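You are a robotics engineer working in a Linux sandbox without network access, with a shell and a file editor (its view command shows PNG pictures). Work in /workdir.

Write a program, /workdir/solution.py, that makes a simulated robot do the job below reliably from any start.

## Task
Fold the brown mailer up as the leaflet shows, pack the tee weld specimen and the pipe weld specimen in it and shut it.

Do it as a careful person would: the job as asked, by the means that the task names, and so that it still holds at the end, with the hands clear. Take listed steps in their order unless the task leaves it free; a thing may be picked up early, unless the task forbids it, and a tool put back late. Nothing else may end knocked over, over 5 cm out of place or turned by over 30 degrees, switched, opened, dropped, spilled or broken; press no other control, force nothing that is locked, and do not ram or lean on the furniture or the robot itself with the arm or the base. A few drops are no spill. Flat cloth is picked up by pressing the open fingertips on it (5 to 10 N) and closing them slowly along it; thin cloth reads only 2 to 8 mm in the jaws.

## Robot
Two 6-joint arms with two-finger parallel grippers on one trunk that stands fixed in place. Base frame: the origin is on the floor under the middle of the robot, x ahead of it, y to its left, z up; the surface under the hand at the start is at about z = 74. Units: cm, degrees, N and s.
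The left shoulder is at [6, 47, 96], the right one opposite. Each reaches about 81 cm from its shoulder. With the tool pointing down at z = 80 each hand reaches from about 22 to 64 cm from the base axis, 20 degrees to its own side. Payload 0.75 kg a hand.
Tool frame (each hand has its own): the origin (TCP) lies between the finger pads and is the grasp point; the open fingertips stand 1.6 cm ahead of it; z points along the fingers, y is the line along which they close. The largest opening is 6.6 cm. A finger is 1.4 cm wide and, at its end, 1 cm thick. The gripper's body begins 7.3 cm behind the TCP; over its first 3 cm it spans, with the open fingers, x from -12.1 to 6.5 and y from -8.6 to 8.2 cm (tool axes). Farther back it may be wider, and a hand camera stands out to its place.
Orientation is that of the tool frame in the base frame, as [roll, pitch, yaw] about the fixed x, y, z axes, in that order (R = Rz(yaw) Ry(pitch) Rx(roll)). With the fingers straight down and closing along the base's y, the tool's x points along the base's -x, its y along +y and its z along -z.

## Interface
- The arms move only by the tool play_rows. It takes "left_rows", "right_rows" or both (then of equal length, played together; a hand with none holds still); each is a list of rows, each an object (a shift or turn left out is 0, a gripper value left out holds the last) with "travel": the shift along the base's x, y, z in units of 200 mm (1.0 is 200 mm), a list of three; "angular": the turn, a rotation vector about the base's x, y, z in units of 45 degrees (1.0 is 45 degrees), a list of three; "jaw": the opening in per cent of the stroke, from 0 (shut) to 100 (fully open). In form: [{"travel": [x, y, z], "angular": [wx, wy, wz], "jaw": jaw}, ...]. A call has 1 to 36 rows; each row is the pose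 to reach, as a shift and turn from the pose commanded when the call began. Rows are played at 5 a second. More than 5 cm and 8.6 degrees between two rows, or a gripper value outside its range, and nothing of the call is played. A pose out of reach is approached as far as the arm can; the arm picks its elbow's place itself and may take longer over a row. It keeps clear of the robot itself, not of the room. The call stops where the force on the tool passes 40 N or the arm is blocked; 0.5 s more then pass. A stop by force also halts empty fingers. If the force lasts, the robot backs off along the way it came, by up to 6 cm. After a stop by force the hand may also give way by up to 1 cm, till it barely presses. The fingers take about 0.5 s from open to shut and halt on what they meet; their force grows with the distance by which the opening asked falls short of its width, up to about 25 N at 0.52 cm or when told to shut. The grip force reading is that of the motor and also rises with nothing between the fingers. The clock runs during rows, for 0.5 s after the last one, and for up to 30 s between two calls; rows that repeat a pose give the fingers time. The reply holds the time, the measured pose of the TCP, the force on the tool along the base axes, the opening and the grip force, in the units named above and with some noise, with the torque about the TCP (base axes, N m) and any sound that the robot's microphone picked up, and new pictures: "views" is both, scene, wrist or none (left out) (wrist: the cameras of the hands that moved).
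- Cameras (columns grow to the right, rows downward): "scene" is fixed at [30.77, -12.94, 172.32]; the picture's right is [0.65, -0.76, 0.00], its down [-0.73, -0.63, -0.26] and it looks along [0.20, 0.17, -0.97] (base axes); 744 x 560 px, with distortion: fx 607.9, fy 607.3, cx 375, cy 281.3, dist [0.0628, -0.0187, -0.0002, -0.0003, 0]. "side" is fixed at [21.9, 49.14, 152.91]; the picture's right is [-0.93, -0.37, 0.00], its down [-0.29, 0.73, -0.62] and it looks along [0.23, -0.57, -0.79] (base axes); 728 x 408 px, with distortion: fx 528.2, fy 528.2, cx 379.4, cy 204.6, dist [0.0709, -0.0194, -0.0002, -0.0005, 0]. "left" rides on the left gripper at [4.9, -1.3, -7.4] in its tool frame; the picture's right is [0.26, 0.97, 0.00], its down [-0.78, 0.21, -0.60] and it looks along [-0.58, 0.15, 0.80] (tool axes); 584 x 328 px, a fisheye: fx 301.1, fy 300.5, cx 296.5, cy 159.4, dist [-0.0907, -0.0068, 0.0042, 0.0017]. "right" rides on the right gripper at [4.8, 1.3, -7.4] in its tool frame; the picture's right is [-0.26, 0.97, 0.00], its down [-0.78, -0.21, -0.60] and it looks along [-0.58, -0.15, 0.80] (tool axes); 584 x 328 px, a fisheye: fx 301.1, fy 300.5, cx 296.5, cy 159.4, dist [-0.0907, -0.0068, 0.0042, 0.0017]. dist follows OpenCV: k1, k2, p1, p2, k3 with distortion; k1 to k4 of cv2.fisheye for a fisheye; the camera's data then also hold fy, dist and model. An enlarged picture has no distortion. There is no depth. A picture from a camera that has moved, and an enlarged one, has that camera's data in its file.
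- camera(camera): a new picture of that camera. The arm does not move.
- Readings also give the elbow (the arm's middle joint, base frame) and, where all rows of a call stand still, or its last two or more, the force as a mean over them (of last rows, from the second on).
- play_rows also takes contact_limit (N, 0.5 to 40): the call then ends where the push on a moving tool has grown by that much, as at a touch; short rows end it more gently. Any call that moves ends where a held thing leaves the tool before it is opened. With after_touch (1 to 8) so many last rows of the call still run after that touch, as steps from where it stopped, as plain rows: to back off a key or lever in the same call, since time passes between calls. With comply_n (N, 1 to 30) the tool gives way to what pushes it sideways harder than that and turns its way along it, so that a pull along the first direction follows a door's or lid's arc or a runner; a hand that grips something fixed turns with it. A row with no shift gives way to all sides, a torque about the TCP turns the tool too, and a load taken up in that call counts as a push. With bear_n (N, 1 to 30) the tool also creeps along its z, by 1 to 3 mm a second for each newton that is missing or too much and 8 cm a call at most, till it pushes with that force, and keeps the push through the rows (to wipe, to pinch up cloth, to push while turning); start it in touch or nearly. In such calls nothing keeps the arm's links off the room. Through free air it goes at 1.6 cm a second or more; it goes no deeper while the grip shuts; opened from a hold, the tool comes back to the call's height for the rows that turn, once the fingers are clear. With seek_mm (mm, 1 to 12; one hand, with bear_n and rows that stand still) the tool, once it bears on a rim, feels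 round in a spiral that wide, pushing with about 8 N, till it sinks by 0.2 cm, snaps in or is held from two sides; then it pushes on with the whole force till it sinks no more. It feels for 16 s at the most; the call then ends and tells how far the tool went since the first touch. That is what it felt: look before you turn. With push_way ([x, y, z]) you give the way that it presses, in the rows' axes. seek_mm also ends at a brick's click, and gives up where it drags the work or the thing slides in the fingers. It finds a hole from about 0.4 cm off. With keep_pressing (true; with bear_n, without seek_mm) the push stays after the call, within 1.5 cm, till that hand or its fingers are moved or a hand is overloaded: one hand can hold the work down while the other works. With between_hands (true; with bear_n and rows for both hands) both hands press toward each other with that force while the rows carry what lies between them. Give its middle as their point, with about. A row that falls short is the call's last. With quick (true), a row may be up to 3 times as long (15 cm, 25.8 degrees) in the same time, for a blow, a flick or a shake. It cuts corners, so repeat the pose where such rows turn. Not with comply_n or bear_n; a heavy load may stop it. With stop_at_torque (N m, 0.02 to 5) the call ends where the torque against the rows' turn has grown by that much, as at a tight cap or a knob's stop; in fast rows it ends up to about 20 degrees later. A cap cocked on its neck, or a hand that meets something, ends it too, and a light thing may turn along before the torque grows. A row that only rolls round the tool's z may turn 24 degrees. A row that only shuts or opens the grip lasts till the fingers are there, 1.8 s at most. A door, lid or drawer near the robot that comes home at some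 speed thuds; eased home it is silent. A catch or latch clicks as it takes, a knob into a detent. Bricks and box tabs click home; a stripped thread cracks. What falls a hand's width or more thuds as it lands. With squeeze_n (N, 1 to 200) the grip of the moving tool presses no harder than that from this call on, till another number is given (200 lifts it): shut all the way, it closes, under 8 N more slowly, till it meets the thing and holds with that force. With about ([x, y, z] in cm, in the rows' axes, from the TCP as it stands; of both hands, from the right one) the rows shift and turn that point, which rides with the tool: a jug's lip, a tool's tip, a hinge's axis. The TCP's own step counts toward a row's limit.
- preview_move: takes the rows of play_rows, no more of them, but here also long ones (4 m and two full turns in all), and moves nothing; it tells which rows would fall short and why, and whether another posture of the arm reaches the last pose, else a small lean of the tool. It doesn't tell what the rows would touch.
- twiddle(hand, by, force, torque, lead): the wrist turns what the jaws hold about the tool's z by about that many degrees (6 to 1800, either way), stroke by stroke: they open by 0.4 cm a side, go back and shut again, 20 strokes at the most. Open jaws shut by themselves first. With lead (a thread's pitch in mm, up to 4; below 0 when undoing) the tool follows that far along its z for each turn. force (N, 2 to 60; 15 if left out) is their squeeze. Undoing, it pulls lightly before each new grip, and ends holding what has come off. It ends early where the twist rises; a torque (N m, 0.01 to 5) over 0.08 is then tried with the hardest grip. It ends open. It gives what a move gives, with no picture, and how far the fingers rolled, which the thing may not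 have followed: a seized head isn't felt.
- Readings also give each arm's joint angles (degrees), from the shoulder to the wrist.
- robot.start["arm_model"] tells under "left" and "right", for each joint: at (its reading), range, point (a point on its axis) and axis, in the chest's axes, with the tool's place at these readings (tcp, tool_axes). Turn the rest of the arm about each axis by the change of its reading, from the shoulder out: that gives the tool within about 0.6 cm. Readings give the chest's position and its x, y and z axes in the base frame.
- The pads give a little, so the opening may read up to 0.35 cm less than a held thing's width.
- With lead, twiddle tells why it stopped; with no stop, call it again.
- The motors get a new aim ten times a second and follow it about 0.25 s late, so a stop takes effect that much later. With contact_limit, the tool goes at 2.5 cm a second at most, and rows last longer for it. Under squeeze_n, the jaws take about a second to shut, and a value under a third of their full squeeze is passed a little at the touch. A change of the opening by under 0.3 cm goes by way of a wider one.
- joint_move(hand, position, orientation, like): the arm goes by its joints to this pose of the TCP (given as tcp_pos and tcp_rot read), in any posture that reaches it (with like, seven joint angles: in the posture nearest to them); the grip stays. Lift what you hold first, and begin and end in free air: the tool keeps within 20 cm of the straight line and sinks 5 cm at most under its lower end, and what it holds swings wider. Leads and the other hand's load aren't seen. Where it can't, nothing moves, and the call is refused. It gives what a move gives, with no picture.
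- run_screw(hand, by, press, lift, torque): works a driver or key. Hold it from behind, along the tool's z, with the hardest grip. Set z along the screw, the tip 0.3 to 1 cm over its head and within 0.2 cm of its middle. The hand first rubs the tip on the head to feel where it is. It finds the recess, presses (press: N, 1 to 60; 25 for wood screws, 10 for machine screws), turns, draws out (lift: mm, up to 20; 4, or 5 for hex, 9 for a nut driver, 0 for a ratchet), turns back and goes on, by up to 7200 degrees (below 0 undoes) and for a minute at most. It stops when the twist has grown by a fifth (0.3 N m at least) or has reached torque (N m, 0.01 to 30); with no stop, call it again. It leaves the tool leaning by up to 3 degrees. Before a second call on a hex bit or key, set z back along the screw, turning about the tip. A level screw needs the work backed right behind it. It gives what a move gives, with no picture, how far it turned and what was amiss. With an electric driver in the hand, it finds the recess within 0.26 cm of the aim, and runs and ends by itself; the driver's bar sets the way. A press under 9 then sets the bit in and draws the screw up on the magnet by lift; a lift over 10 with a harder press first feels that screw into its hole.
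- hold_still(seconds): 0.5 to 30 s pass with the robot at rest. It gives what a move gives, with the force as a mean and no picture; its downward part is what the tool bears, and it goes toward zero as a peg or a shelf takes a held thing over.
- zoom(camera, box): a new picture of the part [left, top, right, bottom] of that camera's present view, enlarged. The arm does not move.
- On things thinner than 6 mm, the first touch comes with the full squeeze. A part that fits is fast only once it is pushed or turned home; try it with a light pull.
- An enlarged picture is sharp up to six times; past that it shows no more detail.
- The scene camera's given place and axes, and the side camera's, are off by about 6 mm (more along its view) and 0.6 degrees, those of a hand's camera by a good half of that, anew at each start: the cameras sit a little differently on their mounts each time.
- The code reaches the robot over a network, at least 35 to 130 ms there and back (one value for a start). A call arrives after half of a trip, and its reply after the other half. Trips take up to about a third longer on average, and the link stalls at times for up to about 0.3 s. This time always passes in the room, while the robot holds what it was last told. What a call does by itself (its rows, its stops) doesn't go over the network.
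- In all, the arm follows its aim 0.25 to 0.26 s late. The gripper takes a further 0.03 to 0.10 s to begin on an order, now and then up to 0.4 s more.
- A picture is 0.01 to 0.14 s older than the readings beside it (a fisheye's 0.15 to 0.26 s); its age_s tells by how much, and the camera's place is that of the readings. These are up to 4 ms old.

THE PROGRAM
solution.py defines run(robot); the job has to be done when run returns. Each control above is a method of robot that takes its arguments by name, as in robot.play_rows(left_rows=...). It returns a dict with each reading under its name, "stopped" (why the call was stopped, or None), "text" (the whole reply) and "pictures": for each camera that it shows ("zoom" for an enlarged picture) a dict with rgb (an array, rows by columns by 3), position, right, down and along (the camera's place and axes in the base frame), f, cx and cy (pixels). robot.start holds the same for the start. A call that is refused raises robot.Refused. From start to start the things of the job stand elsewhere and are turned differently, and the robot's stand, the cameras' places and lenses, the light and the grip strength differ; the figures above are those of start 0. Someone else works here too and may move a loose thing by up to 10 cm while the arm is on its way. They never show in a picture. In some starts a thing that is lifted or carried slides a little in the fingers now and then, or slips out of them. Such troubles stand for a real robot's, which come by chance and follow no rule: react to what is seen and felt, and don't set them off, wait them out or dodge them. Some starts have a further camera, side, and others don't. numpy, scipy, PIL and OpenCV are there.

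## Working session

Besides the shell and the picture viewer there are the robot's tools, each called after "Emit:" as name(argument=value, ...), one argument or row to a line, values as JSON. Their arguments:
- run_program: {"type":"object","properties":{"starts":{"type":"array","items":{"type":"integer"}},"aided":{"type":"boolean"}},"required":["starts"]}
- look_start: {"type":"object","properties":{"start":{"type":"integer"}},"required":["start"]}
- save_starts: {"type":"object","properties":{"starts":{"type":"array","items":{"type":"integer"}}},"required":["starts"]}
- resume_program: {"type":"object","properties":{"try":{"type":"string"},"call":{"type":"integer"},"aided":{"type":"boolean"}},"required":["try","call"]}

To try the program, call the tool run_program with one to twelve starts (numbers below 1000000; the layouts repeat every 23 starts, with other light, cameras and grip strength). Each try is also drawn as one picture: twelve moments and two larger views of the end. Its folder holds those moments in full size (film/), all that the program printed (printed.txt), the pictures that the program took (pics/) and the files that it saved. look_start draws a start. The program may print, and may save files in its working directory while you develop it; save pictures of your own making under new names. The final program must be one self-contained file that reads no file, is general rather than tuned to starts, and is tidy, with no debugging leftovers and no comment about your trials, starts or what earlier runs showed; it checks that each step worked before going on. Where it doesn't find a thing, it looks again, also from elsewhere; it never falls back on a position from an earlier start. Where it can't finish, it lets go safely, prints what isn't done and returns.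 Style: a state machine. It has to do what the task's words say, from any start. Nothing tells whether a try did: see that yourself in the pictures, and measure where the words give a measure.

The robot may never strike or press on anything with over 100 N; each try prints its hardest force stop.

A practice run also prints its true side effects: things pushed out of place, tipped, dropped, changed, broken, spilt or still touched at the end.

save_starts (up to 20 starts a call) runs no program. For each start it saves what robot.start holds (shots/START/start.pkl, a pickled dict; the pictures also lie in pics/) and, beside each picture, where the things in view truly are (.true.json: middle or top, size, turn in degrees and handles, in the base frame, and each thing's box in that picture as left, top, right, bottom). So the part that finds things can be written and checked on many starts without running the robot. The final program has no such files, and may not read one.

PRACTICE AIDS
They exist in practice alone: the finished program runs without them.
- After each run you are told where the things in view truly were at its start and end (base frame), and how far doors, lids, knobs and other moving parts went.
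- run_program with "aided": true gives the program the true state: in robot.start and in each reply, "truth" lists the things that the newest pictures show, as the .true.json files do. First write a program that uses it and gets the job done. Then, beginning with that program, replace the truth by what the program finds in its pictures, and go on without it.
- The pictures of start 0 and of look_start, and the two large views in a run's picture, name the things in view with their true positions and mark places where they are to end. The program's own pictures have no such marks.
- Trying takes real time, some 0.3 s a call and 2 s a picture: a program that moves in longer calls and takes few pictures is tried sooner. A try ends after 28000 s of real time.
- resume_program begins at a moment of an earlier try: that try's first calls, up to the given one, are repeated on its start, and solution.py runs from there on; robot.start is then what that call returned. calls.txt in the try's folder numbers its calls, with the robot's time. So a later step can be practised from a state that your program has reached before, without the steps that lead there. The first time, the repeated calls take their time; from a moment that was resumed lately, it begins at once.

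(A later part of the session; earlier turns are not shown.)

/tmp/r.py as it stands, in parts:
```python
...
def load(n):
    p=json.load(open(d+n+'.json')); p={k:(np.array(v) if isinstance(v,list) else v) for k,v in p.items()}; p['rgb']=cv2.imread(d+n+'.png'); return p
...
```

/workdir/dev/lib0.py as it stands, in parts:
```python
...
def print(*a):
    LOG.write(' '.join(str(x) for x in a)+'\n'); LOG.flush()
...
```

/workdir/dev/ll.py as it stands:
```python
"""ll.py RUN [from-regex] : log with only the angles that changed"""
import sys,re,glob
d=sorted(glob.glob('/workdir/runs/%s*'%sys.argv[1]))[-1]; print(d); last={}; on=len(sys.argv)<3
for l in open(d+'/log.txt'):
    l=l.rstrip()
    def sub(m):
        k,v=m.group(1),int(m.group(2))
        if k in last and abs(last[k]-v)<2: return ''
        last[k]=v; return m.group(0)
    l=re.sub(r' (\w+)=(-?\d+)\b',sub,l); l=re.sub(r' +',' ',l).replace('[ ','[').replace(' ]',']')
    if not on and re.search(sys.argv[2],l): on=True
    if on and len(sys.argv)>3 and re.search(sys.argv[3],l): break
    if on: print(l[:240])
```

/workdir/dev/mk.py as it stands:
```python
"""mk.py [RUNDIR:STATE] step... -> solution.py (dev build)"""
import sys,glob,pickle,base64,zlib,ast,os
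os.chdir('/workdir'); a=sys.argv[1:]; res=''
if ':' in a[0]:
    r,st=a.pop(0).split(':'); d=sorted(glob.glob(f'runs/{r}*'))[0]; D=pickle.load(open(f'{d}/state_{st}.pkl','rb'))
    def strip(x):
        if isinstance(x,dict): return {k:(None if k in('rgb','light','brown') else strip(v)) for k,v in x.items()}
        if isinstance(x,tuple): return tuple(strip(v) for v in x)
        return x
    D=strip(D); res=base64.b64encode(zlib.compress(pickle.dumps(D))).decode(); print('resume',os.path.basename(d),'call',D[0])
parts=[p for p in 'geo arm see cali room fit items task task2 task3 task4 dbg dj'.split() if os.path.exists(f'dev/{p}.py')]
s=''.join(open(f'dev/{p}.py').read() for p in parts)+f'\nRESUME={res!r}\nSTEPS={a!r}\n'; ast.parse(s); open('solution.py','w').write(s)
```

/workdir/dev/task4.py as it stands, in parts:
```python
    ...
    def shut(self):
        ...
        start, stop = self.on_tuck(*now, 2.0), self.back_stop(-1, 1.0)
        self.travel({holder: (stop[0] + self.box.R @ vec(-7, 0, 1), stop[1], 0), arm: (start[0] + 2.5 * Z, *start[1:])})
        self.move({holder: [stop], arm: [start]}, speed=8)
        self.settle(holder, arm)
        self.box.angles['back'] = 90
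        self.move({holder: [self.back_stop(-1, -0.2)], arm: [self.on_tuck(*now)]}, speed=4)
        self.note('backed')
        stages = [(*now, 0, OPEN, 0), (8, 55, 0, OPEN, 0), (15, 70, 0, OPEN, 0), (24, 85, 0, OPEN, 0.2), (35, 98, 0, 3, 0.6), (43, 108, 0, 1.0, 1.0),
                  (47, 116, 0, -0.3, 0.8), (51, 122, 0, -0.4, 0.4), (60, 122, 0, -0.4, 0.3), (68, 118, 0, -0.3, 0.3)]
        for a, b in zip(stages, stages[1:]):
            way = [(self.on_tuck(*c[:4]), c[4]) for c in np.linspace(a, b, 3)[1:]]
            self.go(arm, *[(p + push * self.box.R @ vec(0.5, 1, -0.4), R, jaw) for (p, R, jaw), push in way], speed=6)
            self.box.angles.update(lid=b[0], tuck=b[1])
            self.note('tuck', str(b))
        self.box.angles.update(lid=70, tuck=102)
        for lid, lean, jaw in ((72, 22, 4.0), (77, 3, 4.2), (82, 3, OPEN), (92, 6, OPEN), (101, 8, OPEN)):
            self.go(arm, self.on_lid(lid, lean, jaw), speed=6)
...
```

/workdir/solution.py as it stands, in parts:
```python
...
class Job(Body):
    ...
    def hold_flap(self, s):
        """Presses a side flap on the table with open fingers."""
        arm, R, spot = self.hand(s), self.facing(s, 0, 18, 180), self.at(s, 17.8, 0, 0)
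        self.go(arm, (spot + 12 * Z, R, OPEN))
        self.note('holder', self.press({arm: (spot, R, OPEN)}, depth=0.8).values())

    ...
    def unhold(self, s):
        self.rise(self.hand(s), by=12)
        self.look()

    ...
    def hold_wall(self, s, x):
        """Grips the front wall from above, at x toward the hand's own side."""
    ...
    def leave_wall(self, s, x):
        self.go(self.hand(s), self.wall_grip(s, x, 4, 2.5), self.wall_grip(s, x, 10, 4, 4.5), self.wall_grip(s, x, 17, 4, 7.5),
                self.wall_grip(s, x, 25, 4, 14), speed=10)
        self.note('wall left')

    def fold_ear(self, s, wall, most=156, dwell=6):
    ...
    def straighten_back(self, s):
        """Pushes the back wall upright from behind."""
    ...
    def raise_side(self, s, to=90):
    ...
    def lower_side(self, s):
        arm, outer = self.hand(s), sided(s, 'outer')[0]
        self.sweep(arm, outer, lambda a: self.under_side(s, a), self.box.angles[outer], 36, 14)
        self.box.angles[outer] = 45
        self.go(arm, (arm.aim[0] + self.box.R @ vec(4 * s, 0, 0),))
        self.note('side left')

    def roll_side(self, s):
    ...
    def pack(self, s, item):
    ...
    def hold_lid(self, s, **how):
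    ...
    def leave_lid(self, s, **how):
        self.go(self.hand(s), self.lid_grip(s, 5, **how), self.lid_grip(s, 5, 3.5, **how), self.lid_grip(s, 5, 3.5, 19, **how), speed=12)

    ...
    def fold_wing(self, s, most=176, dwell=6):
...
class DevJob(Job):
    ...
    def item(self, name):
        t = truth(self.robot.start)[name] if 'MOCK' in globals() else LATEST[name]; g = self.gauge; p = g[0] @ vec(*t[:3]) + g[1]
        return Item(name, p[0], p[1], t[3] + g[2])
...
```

Emit:
resume_program(
  try="050_start14",
  call=410,
  aided=true,
)

```text
start 14: the program ran to its end; ended at 932 s after 39 calls; force stops 0; side effects: none; picture: runs/054_start14/film.png
truly, at the start (base frame, cm): brown mailer middle [36.5, -0.2, 74.1], turned -88.0 degrees; tee weld specimen middle [54.1, -17.2, 74.8], turned -37.0 degrees; brown mailer inside top [36.9, -0.1, 74.3], turned -88.0 degrees; pipe weld specimen middle [53.1, 17.1, 74.8], turned 166.0 degrees; brown mailer left outer wall middle [36.0, 12.1, 74.1], turned to -0.0 degrees (shut 90.0, open 0.0); brown mailer left wall top middle [35.9, 15.4, 74.1], turned to -0.0 degrees (shut 90.0, open 0.0); brown mailer left back ear middle [44.0, 11.4, 74.1], turned to 0.0 degrees (shut 90.0, open 0.0); brown mailer left inner wall middle [35.8, 18.6, 74.1], turned to -0.0 degrees (shut 90.0, open 0.0); brown mailer left front ear middle [28.1, 10.8, 74.1], turned to -0.0 degrees (shut 90.0, open 0.0); brown mailer left lid wing middle [52.2, 10.8, 74.1], turned to 0.0 degrees (shut 90.0, open 0.0); brown mailer back wall middle [44.6, 0.2, 74.1], turned to -0.0 degrees (shut 90.0, open 0.0); brown mailer front wall middle [28.5, -0.5, 74.1], turned to -0.0 degrees (shut 90.0, open 0.0); brown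 mailer right front ear middle [29.0, -11.7, 74.1], turned to -0.0 degrees (shut 90.0, open 0.0); brown mailer right wall top middle [37.1, -15.7, 74.1], turned to -0.0 degrees (shut 90.0, open 0.0); brown mailer right inner wall middle [37.3, -18.9, 74.1], turned to -0.0 degrees (shut 90.0, open 0.0); brown mailer lid middle [52.6, 0.5, 74.1], turned to -0.0 degrees (shut 90.0, open 0.0)
truly, at the end (base frame, cm): brown mailer middle [38.9, 0.8, 74.1], turned -91.0 degrees; tee weld specimen middle [39.2, -2.5, 75.1], turned 89.0 degrees; pipe weld specimen middle [38.6, 4.4, 75.1], turned -66.0 degrees; brown mailer left wall top middle [39.0, 9.9, 80.1], turned to 89.0 degrees (shut 90.0, open 0.0); brown mailer right wall top middle [38.7, -8.2, 80.1], turned to 82.6 degrees (shut 90.0, open 0.0); brown mailer left front ear middle [36.1, 9.9, 77.0], turned to 89.4 degrees (shut 90.0, open 0.0); brown mailer left outer wall middle [39.0, 10.2, 77.1], turned to 89.5 degrees (shut 90.0, open 0.0); brown mailer left inner wall middle [39.0, 9.5, 77.2], turned to 90.2 degrees (shut 90.0, open 0.0); brown mailer right outer wall middle [38.7, -8.5, 77.1], turned to 89.6 degrees (shut 90.0, open 0.0); brown mailer left lid wing middle [39.1, 8.8, 77.7], turned to 94.7 degrees (shut 90.0, open 0.0); brown mailer right inner wall middle [38.7, -7.8, 77.3], turned to 96.7 degrees (shut 90.0, open 0.0); brown mailer right lid wing middle [38.8, -7.3, 77.7], turned to 92.2 degrees (shut 90.0, open 0.0); brown mailer lid middle [38.9, 0.8, 79.8], turned to 91.5 degrees (shut 90.0, open 0.0); brown mailer front wall middle [33.7, 0.9, 77.1], turned to 89.2 degrees (shut 90.0, open 0.0); brown mailer tuck flap middle [34.0, 0.9, 77.0], turned to 88.0 degrees (shut 90.0, open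 0.0); brown mailer back wall middle [43.9, 0.7, 77.1], turned to 91.1 degrees (shut 90.0, open 0.0)
truly, parts that move: brown mailer left outer wall turns from 90 (shut) to 0 (open) degrees: -0 at the start, -0 to 89.5 on the way, 89.5 at the end; brown mailer left wall top turns from 90 (shut) to 0 (open) degrees: -0 at the start, -0 to 89.3 on the way, 89 at the end; brown mailer left back ear turns from 90 (shut) to 0 (open) degrees: 0 at the start, 0 to 0 on the way, 0 at the end; brown mailer left inner wall turns from 90 (shut) to 0 (open) degrees: -0 at the start, -0 to 90.2 on the way, 90.2 at the end; brown mailer left front ear turns from 90 (shut) to 0 (open) degrees: -0 at the start, -0 to 89.4 on the way, 89.4 at the end; brown mailer left lid wing turns from 90 (shut) to 0 (open) degrees: 0 at the start, 0 to 94.9 on the way, 94.7 at the end; brown mailer back wall turns from 90 (shut) to 0 (open) degrees: -0 at the start, -0 to 91.3 on the way, 91.1 at the end; brown mailer front wall turns from 90 (shut) to 0 (open) degrees: -0 at the start, -0 to 89.2 on the way, 89.2 at the end
```

```bash
cd /workdir; python3 dev/ll.py "" "tuck .43" | tail -40; tail -2 runs/054*/log.txt
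```

```text
/workdir/runs/054_start14
tuck (43, 108, 0, 1.0, 1.0) t854 #422 r[-3.89 -0.86 11.48] e[-0.39 -0.64 0.49] F[-4 1 7] g4.4 | (38.8, 0.4, 74.1, -91.0, 0) lid=32 tuck=113
!! #423 stopped in row 2 (right hand): the held thing left the tool; the commanded pose is now the measured one []
 {'left_ft_force': [2.0, -0.2, -0.1], 'left_torque': [0.0, 0.07, -0.11], 'left_gripper_force': 24.4, 'left_joint angles': [24.8, 62.2, 0.0, 62.5, 65.0, 81.9, -103.4], 'right_ft_force': [0.0, 0.1, 0.8], 'right_torque': [-0.01, 0.08, 0.01], '
tuck (47, 116, 0, -0.3, 0.8) t858 #425 r[-3.99 -1.44 10.41] e[-0.39 -0.51 0.41] F[0 -1 8] g2.9 | (38.8, 0.4, 74.1, -91.0, 0) lid=46 tuck=125
tuck (51, 122, 0, -0.4, 0.4) t860 #426 r[-4.14 -1.32 10.31] e[-0.34 0.01 0.85] F[-11 4 3] g3.1 | (38.8, 0.5, 74.1, -91.0, 0)
tuck (60, 122, 0, -0.4, 0.3) t862 #427 r[-4.24 -1.93 9.34] e[-0.39 -0.03 0.95] F[-11 4 -1] g3.2 | (38.9, 0.6, 74.1, -91.0, 0) lid=53
tuck (68, 118, 0, -0.3, 0.3) t864 #428 r[-4.3 -2.57 7.67] e[-0.45 -0.31 0.3] F[-3 0 6] g3.0 | (38.9, 0.6, 74.1, -91.0, 0) lid=67 tuck=121
lid 72 t865 #429 r[-4.05 -2.79 7.89] e[-0.05 0.32 0.4] F[2 0 -4] g4.0 | (38.9, 0.5, 74.1, -91.0, 0) tuck=104
lid 77 t868 #430 r[-4.2 -3.27 8.08] e[-0.2 0.23 0.45] F[8 -5 6] g4.2 | (38.8, 0.6, 74.1, -91.0, 0) lid=71 tuck=102
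lid 82 t869 #431 r[-4.08 -4.22 7.59] e[-0.08 0.61 0.59] F[-16 10 0] g6.6 | (38.4, 0.4, 74.1, -89.0, 0)
lid 92 t870 #432 r[-4.07 -4.47 6.03] e[-0.07 0.44 0.39] F[-2 3 7] g6.6 | (38.4, 0.5, 74.1, -89.0, 0) lid=86 tuck=93
lid 101 t871 #433 r[-4.29 -4.37 5.38] e[-0.29 0.43 0.91] F[-1 1 10] g6.5 | (38.4, 0.6, 74.1, -89.0, 0) lid=91 tuck=88
held shut t886 #434 | (38.5, 0.7, 74.1, -89.0, 0)
front pushed t890 #435 r[-4.4 -3.82 5.37] e[-0.4 -0.77 0.05] F[15 -8 4] g3.0 | (38.9, 0.8, 74.1, -91.0, 0)
opened t890 #436 r[-4.1 -3.53 5.25] e[-0.1 0.24 0.14] F[-17 9 -4] g4.5 | (38.9, 0.8, 74.1, -91.0, 0)
eased t892 #437 r[-3.94 -3.84 6.39] e[0.06 -0.06 -0.22] F[0 0 -8] g4.5 | (38.9, 0.8, 74.1, -91.0, 0)
shut t895 #438 l[-18.22 8.01 7.28] e[-0.22 0.01 -0.72] F[4 15 -8] g0.0 r[-4.02 -3.78 14.47] e[-0.02 -0.01 -0.14] F[-3 1 -6] g4.5 | (38.9, 0.8, 74.1, -91.0, 0)
== done shut call 438 t 894.6
LOOK #443 (38.9, 0.8, 74.1, -91.0, 0) fearR=89 bearR=89 outerR=90 bearL=89
== done look call 443 t 898.7
== done wait_30 call 444 t 929.6
LOOK #449 (38.9, 0.8, 74.1, -91.0, 0)
== done look call 449 t 931.7
LOOK #449 (38.9, 0.8, 74.1, -91.0, 0) front=89 back=91 lid=92 tuck=88 fearR=89 bearR=89 wingR=92 outerR=90 topR=83 innerR=97 fearL=89 bearL=89 wingL=95 outerL=90 topL=89 innerL=90
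== done look call 449 t 931.7
```

```bash
cd /workdir; sed -i 's/(47, 116, 0, -0.3, 0.8), (51, 122, 0, -0.4, 0.4), (60, 122, 0, -0.4, 0.3), (68, 118, 0, -0.3, 0.3)\]/(47, 114, 0, -0.25, 0.8), (51, 119, 0, -0.3, 0.4), (60, 119, 0, -0.3, 0.3), (68, 117, 0, -0.3, 0.3)]/' dev/task4.py; cat dev/lay.py; python3 - <<'E'
import json,pickle
for s in range(23):
    t={x['name']:x for x in json.load(open(f'/workdir/shots/{s}/pics/000_scene.true.json'))['things']}
    st=pickle.load(open(f'/workdir/shots/{s}/start.pkl','rb'))
    g=lambda n: (t[n]['centre'][:2],t[n]['yaw']) if n in t else None
    print(s,g('brown mailer'),'tee',g('tee weld specimen'),'pipe',g('pipe weld specimen'),[k for k in t if 'mailer' not in k and 'specimen' not in k],list(st['pictures']),st['pictures']['scene']['position'])
E
```

```text
import sys,pickle,json; sys.path.insert(0,'/workdir/dev')
from geo import *
ims=[]
P,N=flat_rim(0.5)
for st in range(23):
    s=pickle.load(open(f'shots/{st}/start.pkl','rb')); v=View(s['pictures']['scene'])
    k=3.0; xs=np.arange(95,10,-1/k); ys=np.arange(52,-52,-1/k)
    G=np.stack(np.broadcast_arrays(xs[:,None],ys[None],74.),-1)
    px=v.project(G); im=sample(v.rgb,px)[:,:,::-1].copy(); im[~v.inside(px)]=0
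    W=vec(37,0,74)+P@rot(Z,-90).T
    for p in W: cv2.circle(im,(int((52-p[1])*k),int((95-p[0])*k)),0,(0,0,255),-1)
    for x in (20,30,40,50,60,70,80): cv2.putText(im,str(x),(0,int((95-x)*k)+4),0,0.35,(255,0,0),1)
    cv2.putText(im,str(st),(25,14),0,0.55,(0,0,255),2); ims.append(im)
ims.append(ims[0]*0)
cv2.imwrite('w/a.png',np.vstack([np.hstack(ims[i:i+6]) for i in range(0,24,6)]))
0 ([35.8, 0.3], -89.0) tee ([47.6, -25.2], -33.0) pipe ([61.1, 22.3], 99.0) [] ['scene', 'right', 'left', 'side'] [ 30.77 -12.94 172.32]
1 ([26.6, -9.0], -60.0) tee ([42.5, -25.8], -11.0) pipe ([40.9, 13.0], -50.0) [] ['scene', 'right', 'left', 'side'] [ 19.23 -22.03 169.34]
2 ([29.4, -6.2], -89.0) tee ([41.7, -25.7], 108.0) pipe ([51.2, 15.7], -28.0) [] ['scene', 'right', 'left', 'side'] [ 15.06 -14.27 170.57]
3 ([29.4, -3.3], -72.0) tee ([44.4, -31.8], 138.0) pipe ([51.6, 13.6], 30.0) [] ['scene', 'right', 'left', 'side'] [  4.74 -13.37 167.37]
4 ([33.4, -2.2], -75.0) tee ([51.6, -22.1], 96.0) pipe ([53.9, 25.4], 24.0) [] ['scene', 'right', 'left', 'side'] [ 28.85  -1.97 174.47]
5 ([39.0, -1.8], -52.0) tee ([63.0, -19.3], -164.0) pipe ([54.4, 22.1], 105.0) [] ['scene', 'right', 'left', 'side'] [ 49.03  -1.33 173.15]
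6 ([35.2, -5.2], -116.0) tee ([37.4, -36.9], 137.0) pipe ([59.8, 18.1], 57.0) [] ['scene', 'right', 'left', 'side'] [ -2.06  -0.53 205.73]
7 ([37.6, -12.5], -103.0) tee ([52.3, -32.7], -21.0) pipe ([52.1, 21.7], -51.0) [] ['scene', 'right', 'left', 'side'] [ 13.25 -14.28 203.35]
8 ([38.0, -0.8], -160.0) tee ([40.0, -31.9], 20.0) pipe ([69.5, 18.9], 9.0) ['short square tube offcut', 'medium square tube offcut'] ['scene', 'right', 'left', 'side'] [ 37.76  34.58 194.1 ]
9 ([32.7, -14.4], -78.0) tee ([52.4, -40.0], -166.0) pipe ([43.7, 13.5], -90.0) [] ['scene', 'right', 'left', 'side'] [ 17.88 -40.39 168.86]
10 ([29.5, 7.2], -91.0) tee ([39.0, -12.1], 169.0) pipe ([48.9, 44.9], 128.0) [] ['scene', 'right', 'left', 'side'] [  9.5   29.65 173.45]
11 ([35.3, -15.4], -72.0) tee ([48.9, -28.1], 68.0) pipe ([54.2, 16.6], -142.0) [] ['scene', 'right', 'left', 'side'] [ 48.53 -12.87 171.97]
12 ([28.7, 0.8], -61.0) tee ([51.5, -25.3], -125.0) pipe ([52.1, 17.7], 140.0) [] ['scene', 'right', 'left', 'side'] [ 21.59  -7.59 173.01]
13 ([28.5, -14.4], -96.0) tee ([36.3, -38.5], -56.0) pipe ([54.8, 16.4], 127.0) [] ['scene', 'right', 'left', 'side'] [ 21.13 -10.36 177.84]
14 ([36.5, -0.2], -88.0) tee ([54.1, -17.2], -37.0) pipe ([53.1, 17.1], 166.0) [] ['scene', 'right', 'left', 'side'] [ 33.42  -6.98 173.28]
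15 ([29.4, -0.1], -125.0) tee ([32.2, -30.2], 70.0) pipe ([53.8, 36.4], -165.0) [] ['scene', 'right', 'left', 'side'] [ -9.33  23.33 207.66]
16 ([31.3, 6.4], -100.0) tee ([47.8, -19.8], 165.0) pipe ([54.7, 38.2], 22.0) [] ['scene', 'right', 'left', 'side'] [ 17.44   0.83 177.05]
17 ([32.0, 1.5], -92.0) tee ([46.1, -19.8], 8.0) pipe ([53.6, 18.7], -102.0) [] ['scene', 'right', 'left', 'side'] [  3.52 -32.61 195.4 ]
18 ([37.6, -4.7], -118.0) tee ([63.3, -26.2], -124.0) pipe ([61.0, 14.7], -105.0) ['monitor power key', 'screen lift column', 'teaching monitor', 'short square tube offcut'] ['scene', 'right', 'left', 'side'] [ 21.66 -36.66 202.34]
19 ([30.4, -4.3], -79.0) tee ([57.7, -27.1], 175.0) pipe ([58.2, 26.0], 164.0) ['monitor power key', 'screen lift column', 'teaching monitor'] ['scene', 'right', 'left', 'side'] [-14.26  -6.84 234.11]
20 ([33.4, -0.6], -79.0) tee ([50.9, -30.0], -18.0) pipe ([54.5, 23.5], 116.0) [] ['scene', 'right', 'left', 'side'] [ 20.21 -23.28 173.15]
21 ([35.1, -12.9], -73.0) tee ([52.8, -26.3], -75.0) pipe ([49.8, 17.4], 12.0) [] ['scene', 'right', 'left', 'side'] [ 12.9   -4.23 203.03]
22 ([33.3, 7.0], -60.0) tee ([58.5, -15.7], -97.0) pipe ([57.7, 33.8], 127.0) [] ['scene', 'right', 'left', 'side'] [ 29.6    0.29 174.  ]
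```

```bash
cd /workdir; python3 dev/lay.py
```

```text
(no output)
```

View /workdir/w/a.png

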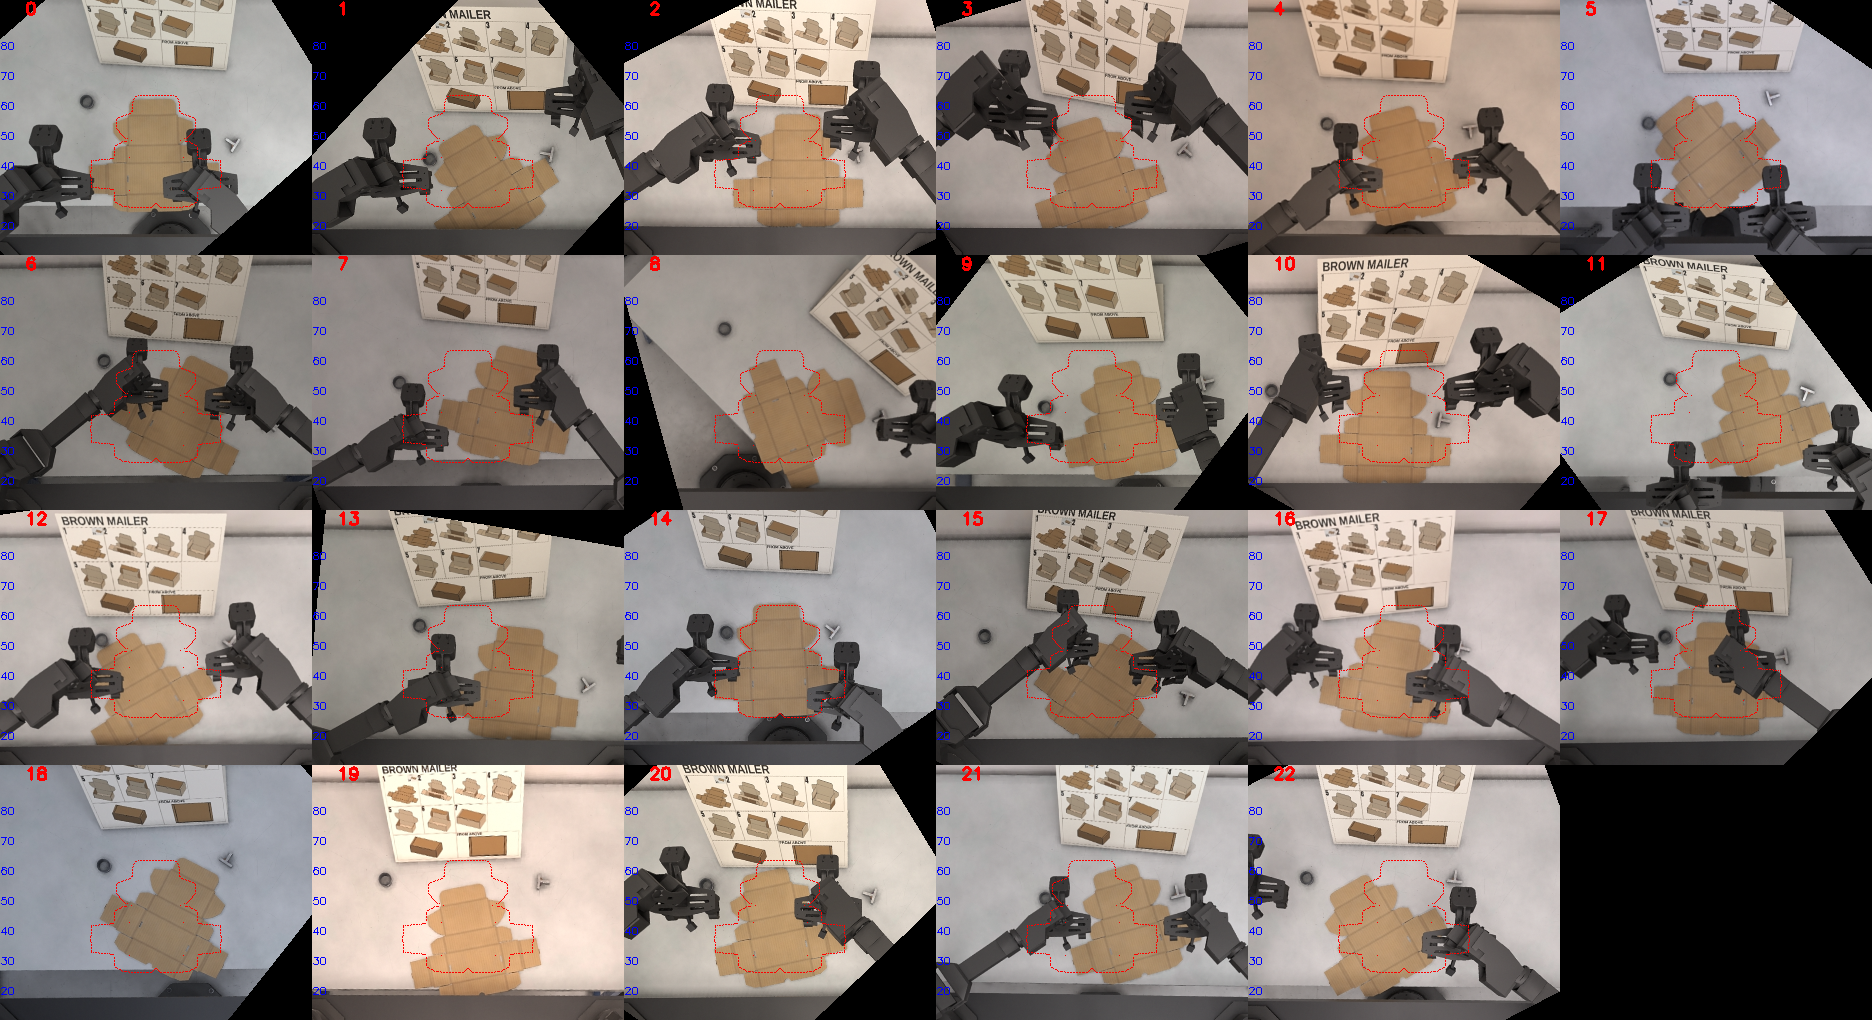

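```bash
cd /workdir; cat > dev/all.txt <<'E'
survey calibrate square_up lift_wing lift_lid raise_front hold_flap(-1) set_front set_back unhold(-1) hold_wall(-1,-2.6) fold_ear(1,'front') fold_ear(1,'back') leave_wall(-1,-2.6) look hold_wall(1,-2.6) fold_ear(-1,'front') fold_ear(-1,'back') leave_wall(1,-2.6) look hold_wall(1,5.5) raise_side(-1) lower_side(-1) leave_wall(1,5.5) look hold_wall(-1,5.5) straighten_back(1) raise_side(1) roll_side(1) leave_wall(-1,5.5) look hold_wall(1,5.5) raise_side(-1) roll_side(-1) leave_wall(1,5.5) look pack(1,job.item('tee')) pack(-1,job.item('pipe')) look hold_lid(-1) fold_wing(1) leave_lid(-1) look hold_lid(1) fold_wing(-1) leave_lid(1) look fold_tuck look shut look
E
for r in 033 034 040 044; do tail -1 runs/$r*/solution.py | cut -c1-700; done
set -f; python3 dev/mk.py $(cat dev/all.txt); set +f; python3 dev/mock.py 0; tail -3 w/mock/log.txt | cut -c1-200
```

```text
STEPS=['set_back', "fold_ear(1,'back')", "fold_ear(1,'front')", 'unhold(-1)']
STEPS=['rise(job.left,by=12)', 'look', 'hold_wall(-1,-2.6)', "fold_ear(1,'back')", "fold_ear(1,'front')", 'leave_wall(-1,-2.6)', 'look', 'hold_wall(1,-2.6)', "fold_ear(-1,'back')", "fold_ear(-1,'front')", 'leave_wall(1,-2.6)', 'look', 'hold_wall(1,5.5)', 'roll_side(-1)', 'leave_wall(1,5.5)', 'look']
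STEPS=["fold_ear(1,'front')", "fold_ear(1,'back')", 'leave_wall(-1,-2.6)', 'look', 'hold_wall(1,-2.6)', "fold_ear(-1,'front')", "fold_ear(-1,'back')", 'leave_wall(1,-2.6)', 'look', 'hold_wall(1,5.5)', 'roll_side(-1)']
STEPS=['roll_side(1)', 'leave_wall(-1,5.5)', 'look', 'hold_wall(1,5.5)', 'raise_side(-1)', 'roll_side(-1)', 'leave_wall(1,5.5)', 'look', "pack(1,job.item('tee'))", "pack(-1,job.item('pipe'))", 'look', 'hold_lid(-1)', 'fold_wing(1)', 'leave_lid(-1)', 'look', 'hold_lid(1)', 'fold_wing(-1)', 'leave_lid(1)', 'look', 'shut', 'look']
calls 413 pictures 66 time 743

lift_wing: l.rail/r.rail 1.8#92(1.0); 
lift_lid: l.bulky/lid 0.5#111(1.0); r.tip/wingR -0.5#113(1.0); 
raise_front: r.tip/front -0.3#129(0.9); r.root/front 0.1#132(0.6); 
set_back: r.rail/wingR -0.1#160(1.0); 
hold_wall(-1,-2.6): l.root/front 0.1#171(1.0); l.tip/front -0.1#171(1.0); 
fold_ear(1,'front'): l.tip/front -0.1#172(0.1); l.root/front 0.1#172(0.1); 
fold_ear(1,'back'): l.tip/front -0.1#181(0.1); l.root/front 0.1#181(0.1); 
hold_wall(1,-2.6): r.root/front 0.1#199(0.2); r.tip/front -0.1#199(0.4); 
fold_ear(-1,'front'): r.root/front 0.1#200(0.1); r.tip/front -0.1#200(0.1); 
fold_ear(-1,'back'): r.root/front 0.1#209(0.1); r.tip/front -0.1#209(0.1); 
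raise_side(-1): r.tip/front -0.2#229(1.0); l.tip/innerL -0.5#232(0.8); 
lower_side(-1): r.root/front 0.0#234(0.1); r.tip/front -0.1#234(0.1); 
hold_wall(-1,5.5): l.bulky/innerL 0.3#244(0.8); l.root/front 0.0#245(0.4); l.tip/front -0.1#245(0.4); 
straighten_back(1): l.tip/front -0.1#246(0.1); l.root/front 0.0#246(0.1); l.bulky/innerL 0.3#246(0.1); r.tip/back -0.1#248(1.0); 
raise_side(1): l.root/front 0.0#250(0.2); l.tip/front -0.2#251(1.0); l.bulky/innerL -0.6#251(1.0); r.tip/innerR -0.5#254(0.8); 
roll_side(1): l.root/front 0.0#256(0.5); l.tip/front -0.4#256(1.0); l.bulky/innerL 0.2#256(1.0); l.fish/r.rail 1.1#259(1.0); r.root/innerR -0.3#262(0.3); r.tip/fearR -0.0#262(0.3); r.tip/innerR -0.3#262(0.3); r.tip/outerR -0.3#264(0.2); r.root/outerR -0.3#264(0.4); r.root/topR -0.3#264(0.4); r.root/fearR -0.0#264(0.4); 
leave_wall(-1,5.5): l.bulky/innerL 0.3#267(0.1); 
hold_wall(1,5.5): r.root/front 0.0#276(0.4); r.tip/front -0.1#276(0.4); 
raise_side(-1): r.root/front 0.0#277(0.1); 
roll_side(-1): r.root/front 0.0#281(0.5); r.tip/front -0.4#281(1.0); l.rail/r.fish 1.4#284(1.0); l.root/innerL -0.3#287(0.3); l.tip/innerL -0.3#287(0.3); l.root/outerL -0.4#289(0.4); l.root/topL -0.4#289(0.4); l.root/fearL -0.0#289(0.4); l.tip/fearL -0.0#289(0.4); l.tip/outerL -0.4#289(0.4); 
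hold_lid(-1): l.root/tuck -0.0#332(0.4); l.tip/lid -0.0#332(0.4); l.tip/tuck -0.0#332(0.4); 
fold_wing(1): l.tip/lid -0.0#333(0.1); l.tip/tuck -0.0#333(0.1); l.root/tuck -0.0#333(0.1); 
hold_lid(1): r.root/tuck -0.1#353(0.4); r.tip/lid -0.1#353(0.4); r.tip/tuck -0.1#353(0.4); 
fold_wing(-1): r.root/tuck -0.1#354(0.1); r.tip/lid -0.1#354(0.1); r.tip/tuck -0.1#354(0.1); 
fold_tuck: r.root/tuck -0.6#372(0.8); r.tip/tuck -0.6#376(0.6); r.rail/front 0.3#377(1.0); r.motor/trunk 1.7#377(1.0); 
shut: r.tip/tuck -0.5#398(0.8); r.tip/lid -0.4#405(0.2); r.tip/front -0.3#405(0.7); 
== done shut call 408 t 739.8000000000001
LOOK #413 (35.8, 0.3, 74.1, -89.0, 0) front=86 back=90 lid=92 tuck=90 fearR=90 bearR=90 wingR=92 outerR=90 topR=90 innerR=90 fearL=90 bearL=90 wingL=92 outerL=90 topL=90 innerL=90
== done look call 413 t 743.2000000000002
```

Emit:
run_program(
  starts=[0,19,22],
  aided=true,
)

```text
start 0: the program ran to its end; ended at 655 s after 326 calls; force stops 0; side effects: none; picture: runs/055_start0/film.png
truly, at the start (base frame, cm): brown mailer middle [35.8, 0.3, 74.1], turned -89.0 degrees; tee weld specimen middle [47.6, -25.2, 74.8], turned -33.0 degrees; brown mailer inside top [36.2, 0.3, 74.3], turned -89.0 degrees; pipe weld specimen middle [61.1, 22.3, 74.8], turned 99.0 degrees; brown mailer right wall top middle [36.1, -15.3, 74.1], turned to -0.0 degrees (shut 90.0, open 0.0); brown mailer right outer wall middle [36.1, -12.0, 74.1], turned to -0.0 degrees (shut 90.0, open 0.0); brown mailer right front ear middle [28.1, -11.1, 74.1], turned to -0.0 degrees (shut 90.0, open 0.0); brown mailer right inner wall middle [36.2, -18.5, 74.1], turned to 0.0 degrees (shut 90.0, open 0.0); brown mailer left wall top middle [35.5, 15.8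, 74.1], turned to -0.0 degrees (shut 90.0, open 0.0); brown mailer left outer wall middle [35.6, 12.6, 74.1], turned to -0.0 degrees (shut 90.0, open 0.0); brown mailer right back ear middle [44.0, -10.8, 74.1], turned to 0.0 degrees (shut 90.0, open 0.0); brown mailer left front ear middle [27.7, 11.3, 74.1], turned to -0.0 degrees (shut 90.0, open 0.0); brown mailer left inner wall middle [35.5, 19.0, 74.1], turned to -0.0 degrees (shut 90.0, open 0.0); brown mailer front wall middle [27.8, 0.1, 74.1], turned to -0.0 degrees (shut 90.0, open 0.0); brown mailer left back ear middle [43.6, 11.7, 74.1], turned to 0.0 degrees (shut 90.0, open 0.0); brown mailer back wall middle [44.0, 0.4, 74.1], turned to -0.0 degrees (shut 90.0, open 0.0)
truly, at the end (base frame, cm): brown mailer middle [37.9, -0.1, 74.1], turned -88.0 degrees; tee weld specimen middle [47.8, -24.8, 74.8], turned -18.0 degrees; brown mailer inside top [38.3, 0.0, 74.3], turned -88.0 degrees; pipe weld specimen middle [61.1, 22.3, 74.8], turned 99.0 degrees; brown mailer right lid wing middle [44.3, -10.2, 85.0], turned to 5.8 degrees (shut 90.0, open 0.0); brown mailer right back ear middle [41.4, -9.0, 77.2], turned to 89.4 degrees (shut 90.0, open 0.0); brown mailer right wall top middle [38.2, -9.1, 80.1], turned to 81.5 degrees (shut 90.0, open 0.0); brown mailer left lid wing middle [44.0, 10.5, 85.0], turned to 0.7 degrees (shut 90.0, open 0.0); brown mailer right outer wall middle [38.2, -9.4, 77.1], turned to 89.5 degrees (shut 90.0, open 0.0); brown mailer right inner wall middle [38.2, -8.7, 77.3], turned to 97.7 degrees (shut 90.0, open 0.0); brown mailer left wall top middle [37.7, 9.0, 80.1], turned to 81.6 degrees (shut 90.0, open 0.0); brown mailer right front ear middle [35.2, -9.1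, 77.0], turned to 89.4 degrees (shut 90.0, open 0.0); brown mailer left front ear middle [34.7, 8.9, 77.0], turned to 89.4 degrees (shut 90.0, open 0.0); brown mailer left outer wall middle [37.7, 9.3, 77.1], turned to 89.5 degrees (shut 90.0, open 0.0); brown mailer left inner wall middle [37.7, 8.6, 77.3], turned to 97.7 degrees (shut 90.0, open 0.0); brown mailer left back ear middle [40.9, 9.0, 77.2], turned to 89.4 degrees (shut 90.0, open 0.0)
truly, parts that move: brown mailer right wall top turns from 90 (shut) to 0 (open) degrees: -0 at the start, -0 to 89.5 on the way, 81.5 at the end; brown mailer right outer wall turns from 90 (shut) to 0 (open) degrees: -0 at the start, -0.1 to 90.3 on the way, 89.5 at the end; brown mailer right front ear turns from 90 (shut) to 0 (open) degrees: -0 at the start, -15.9 to 145 on the way, 89.4 at the end; brown mailer right inner wall turns from 90 (shut) to 0 (open) degrees: 0 at the start, 0 to 110.1 on the way, 97.7 at the end; brown mailer left wall top turns from 90 (shut) to 0 (open) degrees: -0 at the start, -0.7 to 90.8 on the way, 81.6 at the end; brown mailer left outer wall turns from 90 (shut) to 0 (open) degrees: -0 at the start, -0.2 to 90.4 on the way, 89.5 at the end; brown mailer right back ear turns from 90 (shut) to 0 (open) degrees: 0 at the start, -15.1 to 143.2 on the way, 89.4 at the end; brown mailer left front ear turns from 90 (shut) to 0 (open) degrees: -0 at the start, -15.9 to 156.2 on the way, 89.4 at the end

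start 19: the program ran to its end; ended at 180 s after 119 calls; force stops 1, the hardest at 40 N; side effects: lab box is still touched; picture: runs/055_start19/film.png
truly, at the start (base frame, cm): brown mailer middle [30.4, -4.3, 74.1], turned -79.0 degrees; tee weld specimen middle [57.7, -27.1, 74.8], turned 175.0 degrees; brown mailer inside top [30.8, -4.3, 74.3], turned -79.0 degrees; pipe weld specimen middle [58.2, 26.0, 74.8], turned 164.0 degrees; monitor power key middle [49.2, -64.4, 102.2], slid to -0.0 (shut 0.0, open 0.2); screen lift column middle [41.3, -94.7, 93.3], slid to -0.0 (shut -5.0, open 15.0); teaching monitor middle [32.7, -91.5, 121.9], turned to 0.0 degrees (shut -8.0, open 3.0)
truly, at the end (base frame, cm): brown mailer middle [31.0, -0.9, 74.1], turned -85.0 degrees; tee weld specimen middle [57.7, -27.1, 74.8], turned 175.0 degrees; brown mailer inside top [31.4, -0.9, 74.3], turned -85.0 degrees; pipe weld specimen middle [58.2, 26.0, 74.8], turned 164.0 degrees; brown mailer right lid wing middle [47.8, -9.9, 74.7], turned to 14.8 degrees (shut 90.0, open 0.0); brown mailer front wall middle [23.0, -1.6, 74.2], turned to 0.0 degrees (shut 90.0, open 0.0); brown mailer back wall middle [39.1, -0.3, 74.2], turned to 0.0 degrees (shut 90.0, open 0.0); brown mailer left outer wall middle [30.0, 11.3, 74.2], turned to 0.7 degrees (shut 90.0, open 0.0); brown mailer right back ear middle [39.8, -11.5, 74.2], turned to 0.1 degrees (shut 90.0, open 0.0); brown mailer left front ear middle [22.2, 9.7, 74.2], turned to 1.0 degrees (shut 90.0, open 0.0); brown mailer left back ear middle [38.0, 10.9, 74.2], turned to 1.3 degrees (shut 90.0, open 0.0); brown mailer left wall top middle [29.8, 14.6, 74.2], turned to 0.6 degrees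 (shut 90.0, open 0.0); brown mailer lid middle [47.0, 0.3, 74.2], turned to 0.0 degrees (shut 90.0, open 0.0); brown mailer tuck flap middle [54.5, 0.9, 74.2], turned to 0.0 degrees (shut 90.0, open 0.0); brown mailer left inner wall middle [29.5, 17.8, 74.3], turned to -0.0 degrees (shut 90.0, open 0.0); brown mailer right outer wall middle [32.0, -13.2, 74.2], turned to 0.0 degrees (shut 90.0, open 0.0)
truly, parts that move: monitor power key slides from 0 (shut) to 2 (open) mm: -0 at the start, -0 to -0 on the way, -0 at the end; screen lift column slides from -50 (shut) to 150 (open) mm: -0 at the start, -0 to -0 on the way, -0 at the end; teaching monitor turns from -8 (shut) to 3 (open) degrees: 0 at the start, 0 to 0 on the way, 0 at the end; brown mailer left inner wall turns from 90 (shut) to 0 (open) degrees: -0 at the start, -0 to -0 on the way, -0 at the end; brown mailer left wall top turns from 90 (shut) to 0 (open) degrees: -0 at the start, -0 to 0.6 on the way, 0.6 at the end; brown mailer left back ear turns from 90 (shut) to 0 (open) degrees: 0 at the start, 0 to 1.4 on the way, 1.3 at the end; brown mailer left outer wall turns from 90 (shut) to 0 (open) degrees: -0 at the start, -0.1 to 1.1 on the way, 0.7 at the end; brown mailer left lid wing turns from 90 (shut) to 0 (open) degrees: 0 at the start, 0 to 1.3 on the way, 1.3 at the end

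start 22: the program ran to its end; ended at 143 s after 89 calls; force stops 0; side effects: lab box lid is still touched; picture: runs/055_start22/film.png
truly, at the start (base frame, cm): brown mailer middle [33.3, 7.0, 74.1], turned -60.0 degrees; tee weld specimen middle [58.5, -15.7, 74.8], turned -97.0 degrees; brown mailer inside top [33.6, 7.2, 74.3], turned -60.0 degrees; pipe weld specimen middle [57.7, 33.8, 74.8], turned 127.0 degrees; brown mailer left lid wing middle [41.9, 24.1, 74.1], turned to 0.0 degrees (shut 90.0, open 0.0); brown mailer right front ear middle [32.1, -6.7, 74.1], turned to -0.0 degrees (shut 90.0, open 0.0); brown mailer left back ear middle [34.5, 20.8, 74.1], turned to 0.0 degrees (shut 90.0, open 0.0); brown mailer right wall top middle [41.2, -6.4, 74.1], turned to -0.0 degrees (shut 90.0, open 0.0); brown mailer right outer wall middle [39.5, -3.6, 74.1], turned to -0.0 degrees (shut 90.0, open 0.0); brown mailer tuck flap middle [53.7, 19.0, 74.1], turned to -0.0 degrees (shut 90.0, open 0.0); brown mailer right inner wall middle [42.8, -9.2, 74.1], turned to -0.0 degrees (shut 90.0, open 0.0); brown mailer lid middle [47.1, 15.2, 74.1], turned to -0.0 degrees (shut 90.0, open 0.0); brown mailer front wall middle [26.3, 3.0, 74.1], turned to 0.0 degrees (shut 90.0, open 0.0); brown mailer right back ear middle [45.8, 1.4, 74.1], turned to 0.0 degrees (shut 90.0, open 0.0); brown mailer back wall middle [40.3, 11.1, 74.1], turned to -0.0 degrees (shut 90.0, open 0.0); brown mailer left inner wall middle [23.8, 23.2, 74.1], turned to -0.0 degrees (shut 90.0, open 0.0)
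truly, at the end (base frame, cm): brown mailer middle [37.3, 0.0, 74.2], turned -72.0 degrees; tee weld specimen middle [58.5, -15.7, 74.8], turned -97.0 degrees; brown mailer inside top [37.7, 0.1, 74.3], turned -72.0 degrees; pipe weld specimen middle [57.7, 33.8, 74.8], turned 127.0 degrees; brown mailer right lid wing middle [55.8, -5.0, 74.2], turned to 0.0 degrees (shut 90.0, open 0.0); brown mailer left lid wing middle [49.5, 14.7, 74.1], turned to 0.0 degrees (shut 90.0, open 0.0); brown mailer lid middle [52.6, 4.9, 74.1], turned to 0.0 degrees (shut 90.0, open 0.0); brown mailer right back ear middle [48.3, -8.3, 74.2], turned to 0.0 degrees (shut 90.0, open 0.0); brown mailer left back ear middle [41.5, 13.1, 74.2], turned to 0.1 degrees (shut 90.0, open 0.0); brown mailer tuck flap middle [59.8, 7.2, 74.1], turned to 0.0 degrees (shut 90.0, open 0.0); brown mailer back wall middle [45.1, 2.5, 74.1], turned to -0.0 degrees (shut 90.0, open 0.0); brown mailer right wall top middle [42.1, -14.9, 74.2], turned to 0.3 degrees (shut 90.0, open 0.0); brown mailer right outer wall middle [41.1, -11.7, 74.2], turned to -0.0 degrees (shut 90.0, open 0.0); brown mailer right inner wall middle [43.0, -17.9, 74.2], turned to -0.0 degrees (shut 90.0, open 0.0); brown mailer left outer wall middle [33.6, 11.7, 74.2], turned to 0.0 degrees (shut 90.0, open 0.0); brown mailer left wall top middle [32.6, 14.8, 74.2], turned to 1.0 degrees (shut 90.0, open 0.0)
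truly, parts that move: brown mailer left lid wing turns from 90 (shut) to 0 (open) degrees: 0 at the start, 0 to 0 on the way, 0 at the end; brown mailer right front ear turns from 90 (shut) to 0 (open) degrees: -0 at the start, -0 to -0 on the way, 0 at the end; brown mailer left back ear turns from 90 (shut) to 0 (open) degrees: 0 at the start, 0 to 0.1 on the way, 0.1 at the end; brown mailer right wall top turns from 90 (shut) to 0 (open) degrees: -0 at the start, -0 to 0.3 on the way, 0.3 at the end; brown mailer right outer wall turns from 90 (shut) to 0 (open) degrees: -0 at the start, -0 to -0 on the way, -0 at the end; brown mailer tuck flap turns from 90 (shut) to 0 (open) degrees: -0 at the start, -0 to -0 on the way, 0 at the end; brown mailer right inner wall turns from 90 (shut) to 0 (open) degrees: -0 at the start, -0 to -0 on the way, -0 at the end; brown mailer lid turns from 90 (shut) to 0 (open) degrees: -0 at the start, -0 to -0 on the way, 0 at the end
```

```bash
cd /workdir; for r in 055 056 057; do grep -E "LOOK|!!|Trouble|Error|sound" runs/$r*/log.txt | cut -c1-230; echo; done
```

```text
runs/055_start0/log.txt:LOOK #79 (34.9, -0.2, 74.2, -90.0, 0) 
runs/055_start0/log.txt:LOOK #106 (35.5, -0.4, 74.2, -89.0, 0) wingR=45
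runs/055_start0/log.txt:LOOK #128 (35.5, -0.4, 74.1, -89.0, 0) back=40 wingR=6
runs/055_start0/log.txt:LOOK #146 (36.7, 0.0, 74.1, -90.0, 0) front=57 back=38 wingR=6
runs/055_start0/log.txt:LOOK #176 (36.9, -0.1, 74.1, -90.0, 0) front=85 back=90 fearR=-3 bearR=-2 wingR=6 fearL=-3 bearL=-2
runs/055_start0/log.txt:LOOK #207 (37.0, 0.0, 74.1, -89.0, 0) front=86 back=82 fearR=85 bearR=84 wingR=6 fearL=-3 bearL=-2
runs/055_start0/log.txt:LOOK #238 (37.3, 0.0, 74.1, -89.0, 0) front=86 back=81 fearR=85 bearR=84 wingR=6 fearL=92 bearL=84
runs/055_start0/log.txt:LOOK #257 (37.4, 0.2, 74.1, -89.0, 0) front=86 back=81 fearR=85 bearR=84 wingR=6 fearL=92 bearL=84 outerL=41
runs/055_start0/log.txt:   sound #281 heard: click []
runs/055_start0/log.txt:LOOK #289 (37.4, 0.1, 74.1, -89.0, 0) front=89 back=83 fearR=89 bearR=89 wingR=6 outerR=90 topR=82 innerR=98 fearL=92 bearL=84 outerL=40
runs/055_start0/log.txt:!! #304 stopped in row 3 (left hand): the held thing left the tool; the commanded pose is now the measured one [] 
runs/055_start0/log.txt:   sound #309 heard: click []
runs/055_start0/log.txt:LOOK #317 (37.9, -0.1, 74.1, -88.0, 0) front=89 back=84 fearR=89 bearR=89 wingR=6 outerR=90 topR=82 innerR=98 fearL=89 bearL=89 outerL=90 topL=82 innerL=98
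runs/055_start0/log.txt:!! #325 stopped in row 6 (right hand): the held thing left the tool; the commanded pose is now the measured one [] 
runs/055_start0/log.txt:    raise Trouble(stopped or 'a pose was out of reach')
runs/055_start0/log.txt:<run_path>.Trouble: stopped in row 6 (right hand): the held thing left the tool; the commanded pose is now the measured one
runs/055_start19/log.txt:LOOK #79 (30.8, -0.6, 74.2, -87.0, 0) 
runs/055_start19/log.txt:LOOK #106 (31.0, -0.8, 74.2, -85.0, 0) wingR=15
runs/055_start19/log.txt:!! #118 stopped in row 6 (right hand): the force on the tool passed its limit at 40 N (the readings are from after the stop); the commanded pose is now the measured one [] 
runs/055_start19/log.txt:    raise Trouble(stopped or 'a pose was out of reach')
runs/055_start19/log.txt:<run_path>.Trouble: stopped in row 6 (right hand): the force on the tool passed its limit at 40 N (the readings are from after the stop); the commanded pose is now the measured one
runs/055_start22/log.txt:LOOK #79 (37.3, 0.0, 74.2, -72.0, 0) 
runs/055_start22/log.txt:    raise Trouble('the %s hand cannot reach %s' % (arm.name, np.round(tip, 1)))
runs/055_start22/log.txt:<run_path>.Trouble: the right hand cannot reach [57.6 -5.9 73.8]


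grep: runs/056*/log.txt: No such file or directory
grep: runs/057*/log.txt: No such file or directory
```

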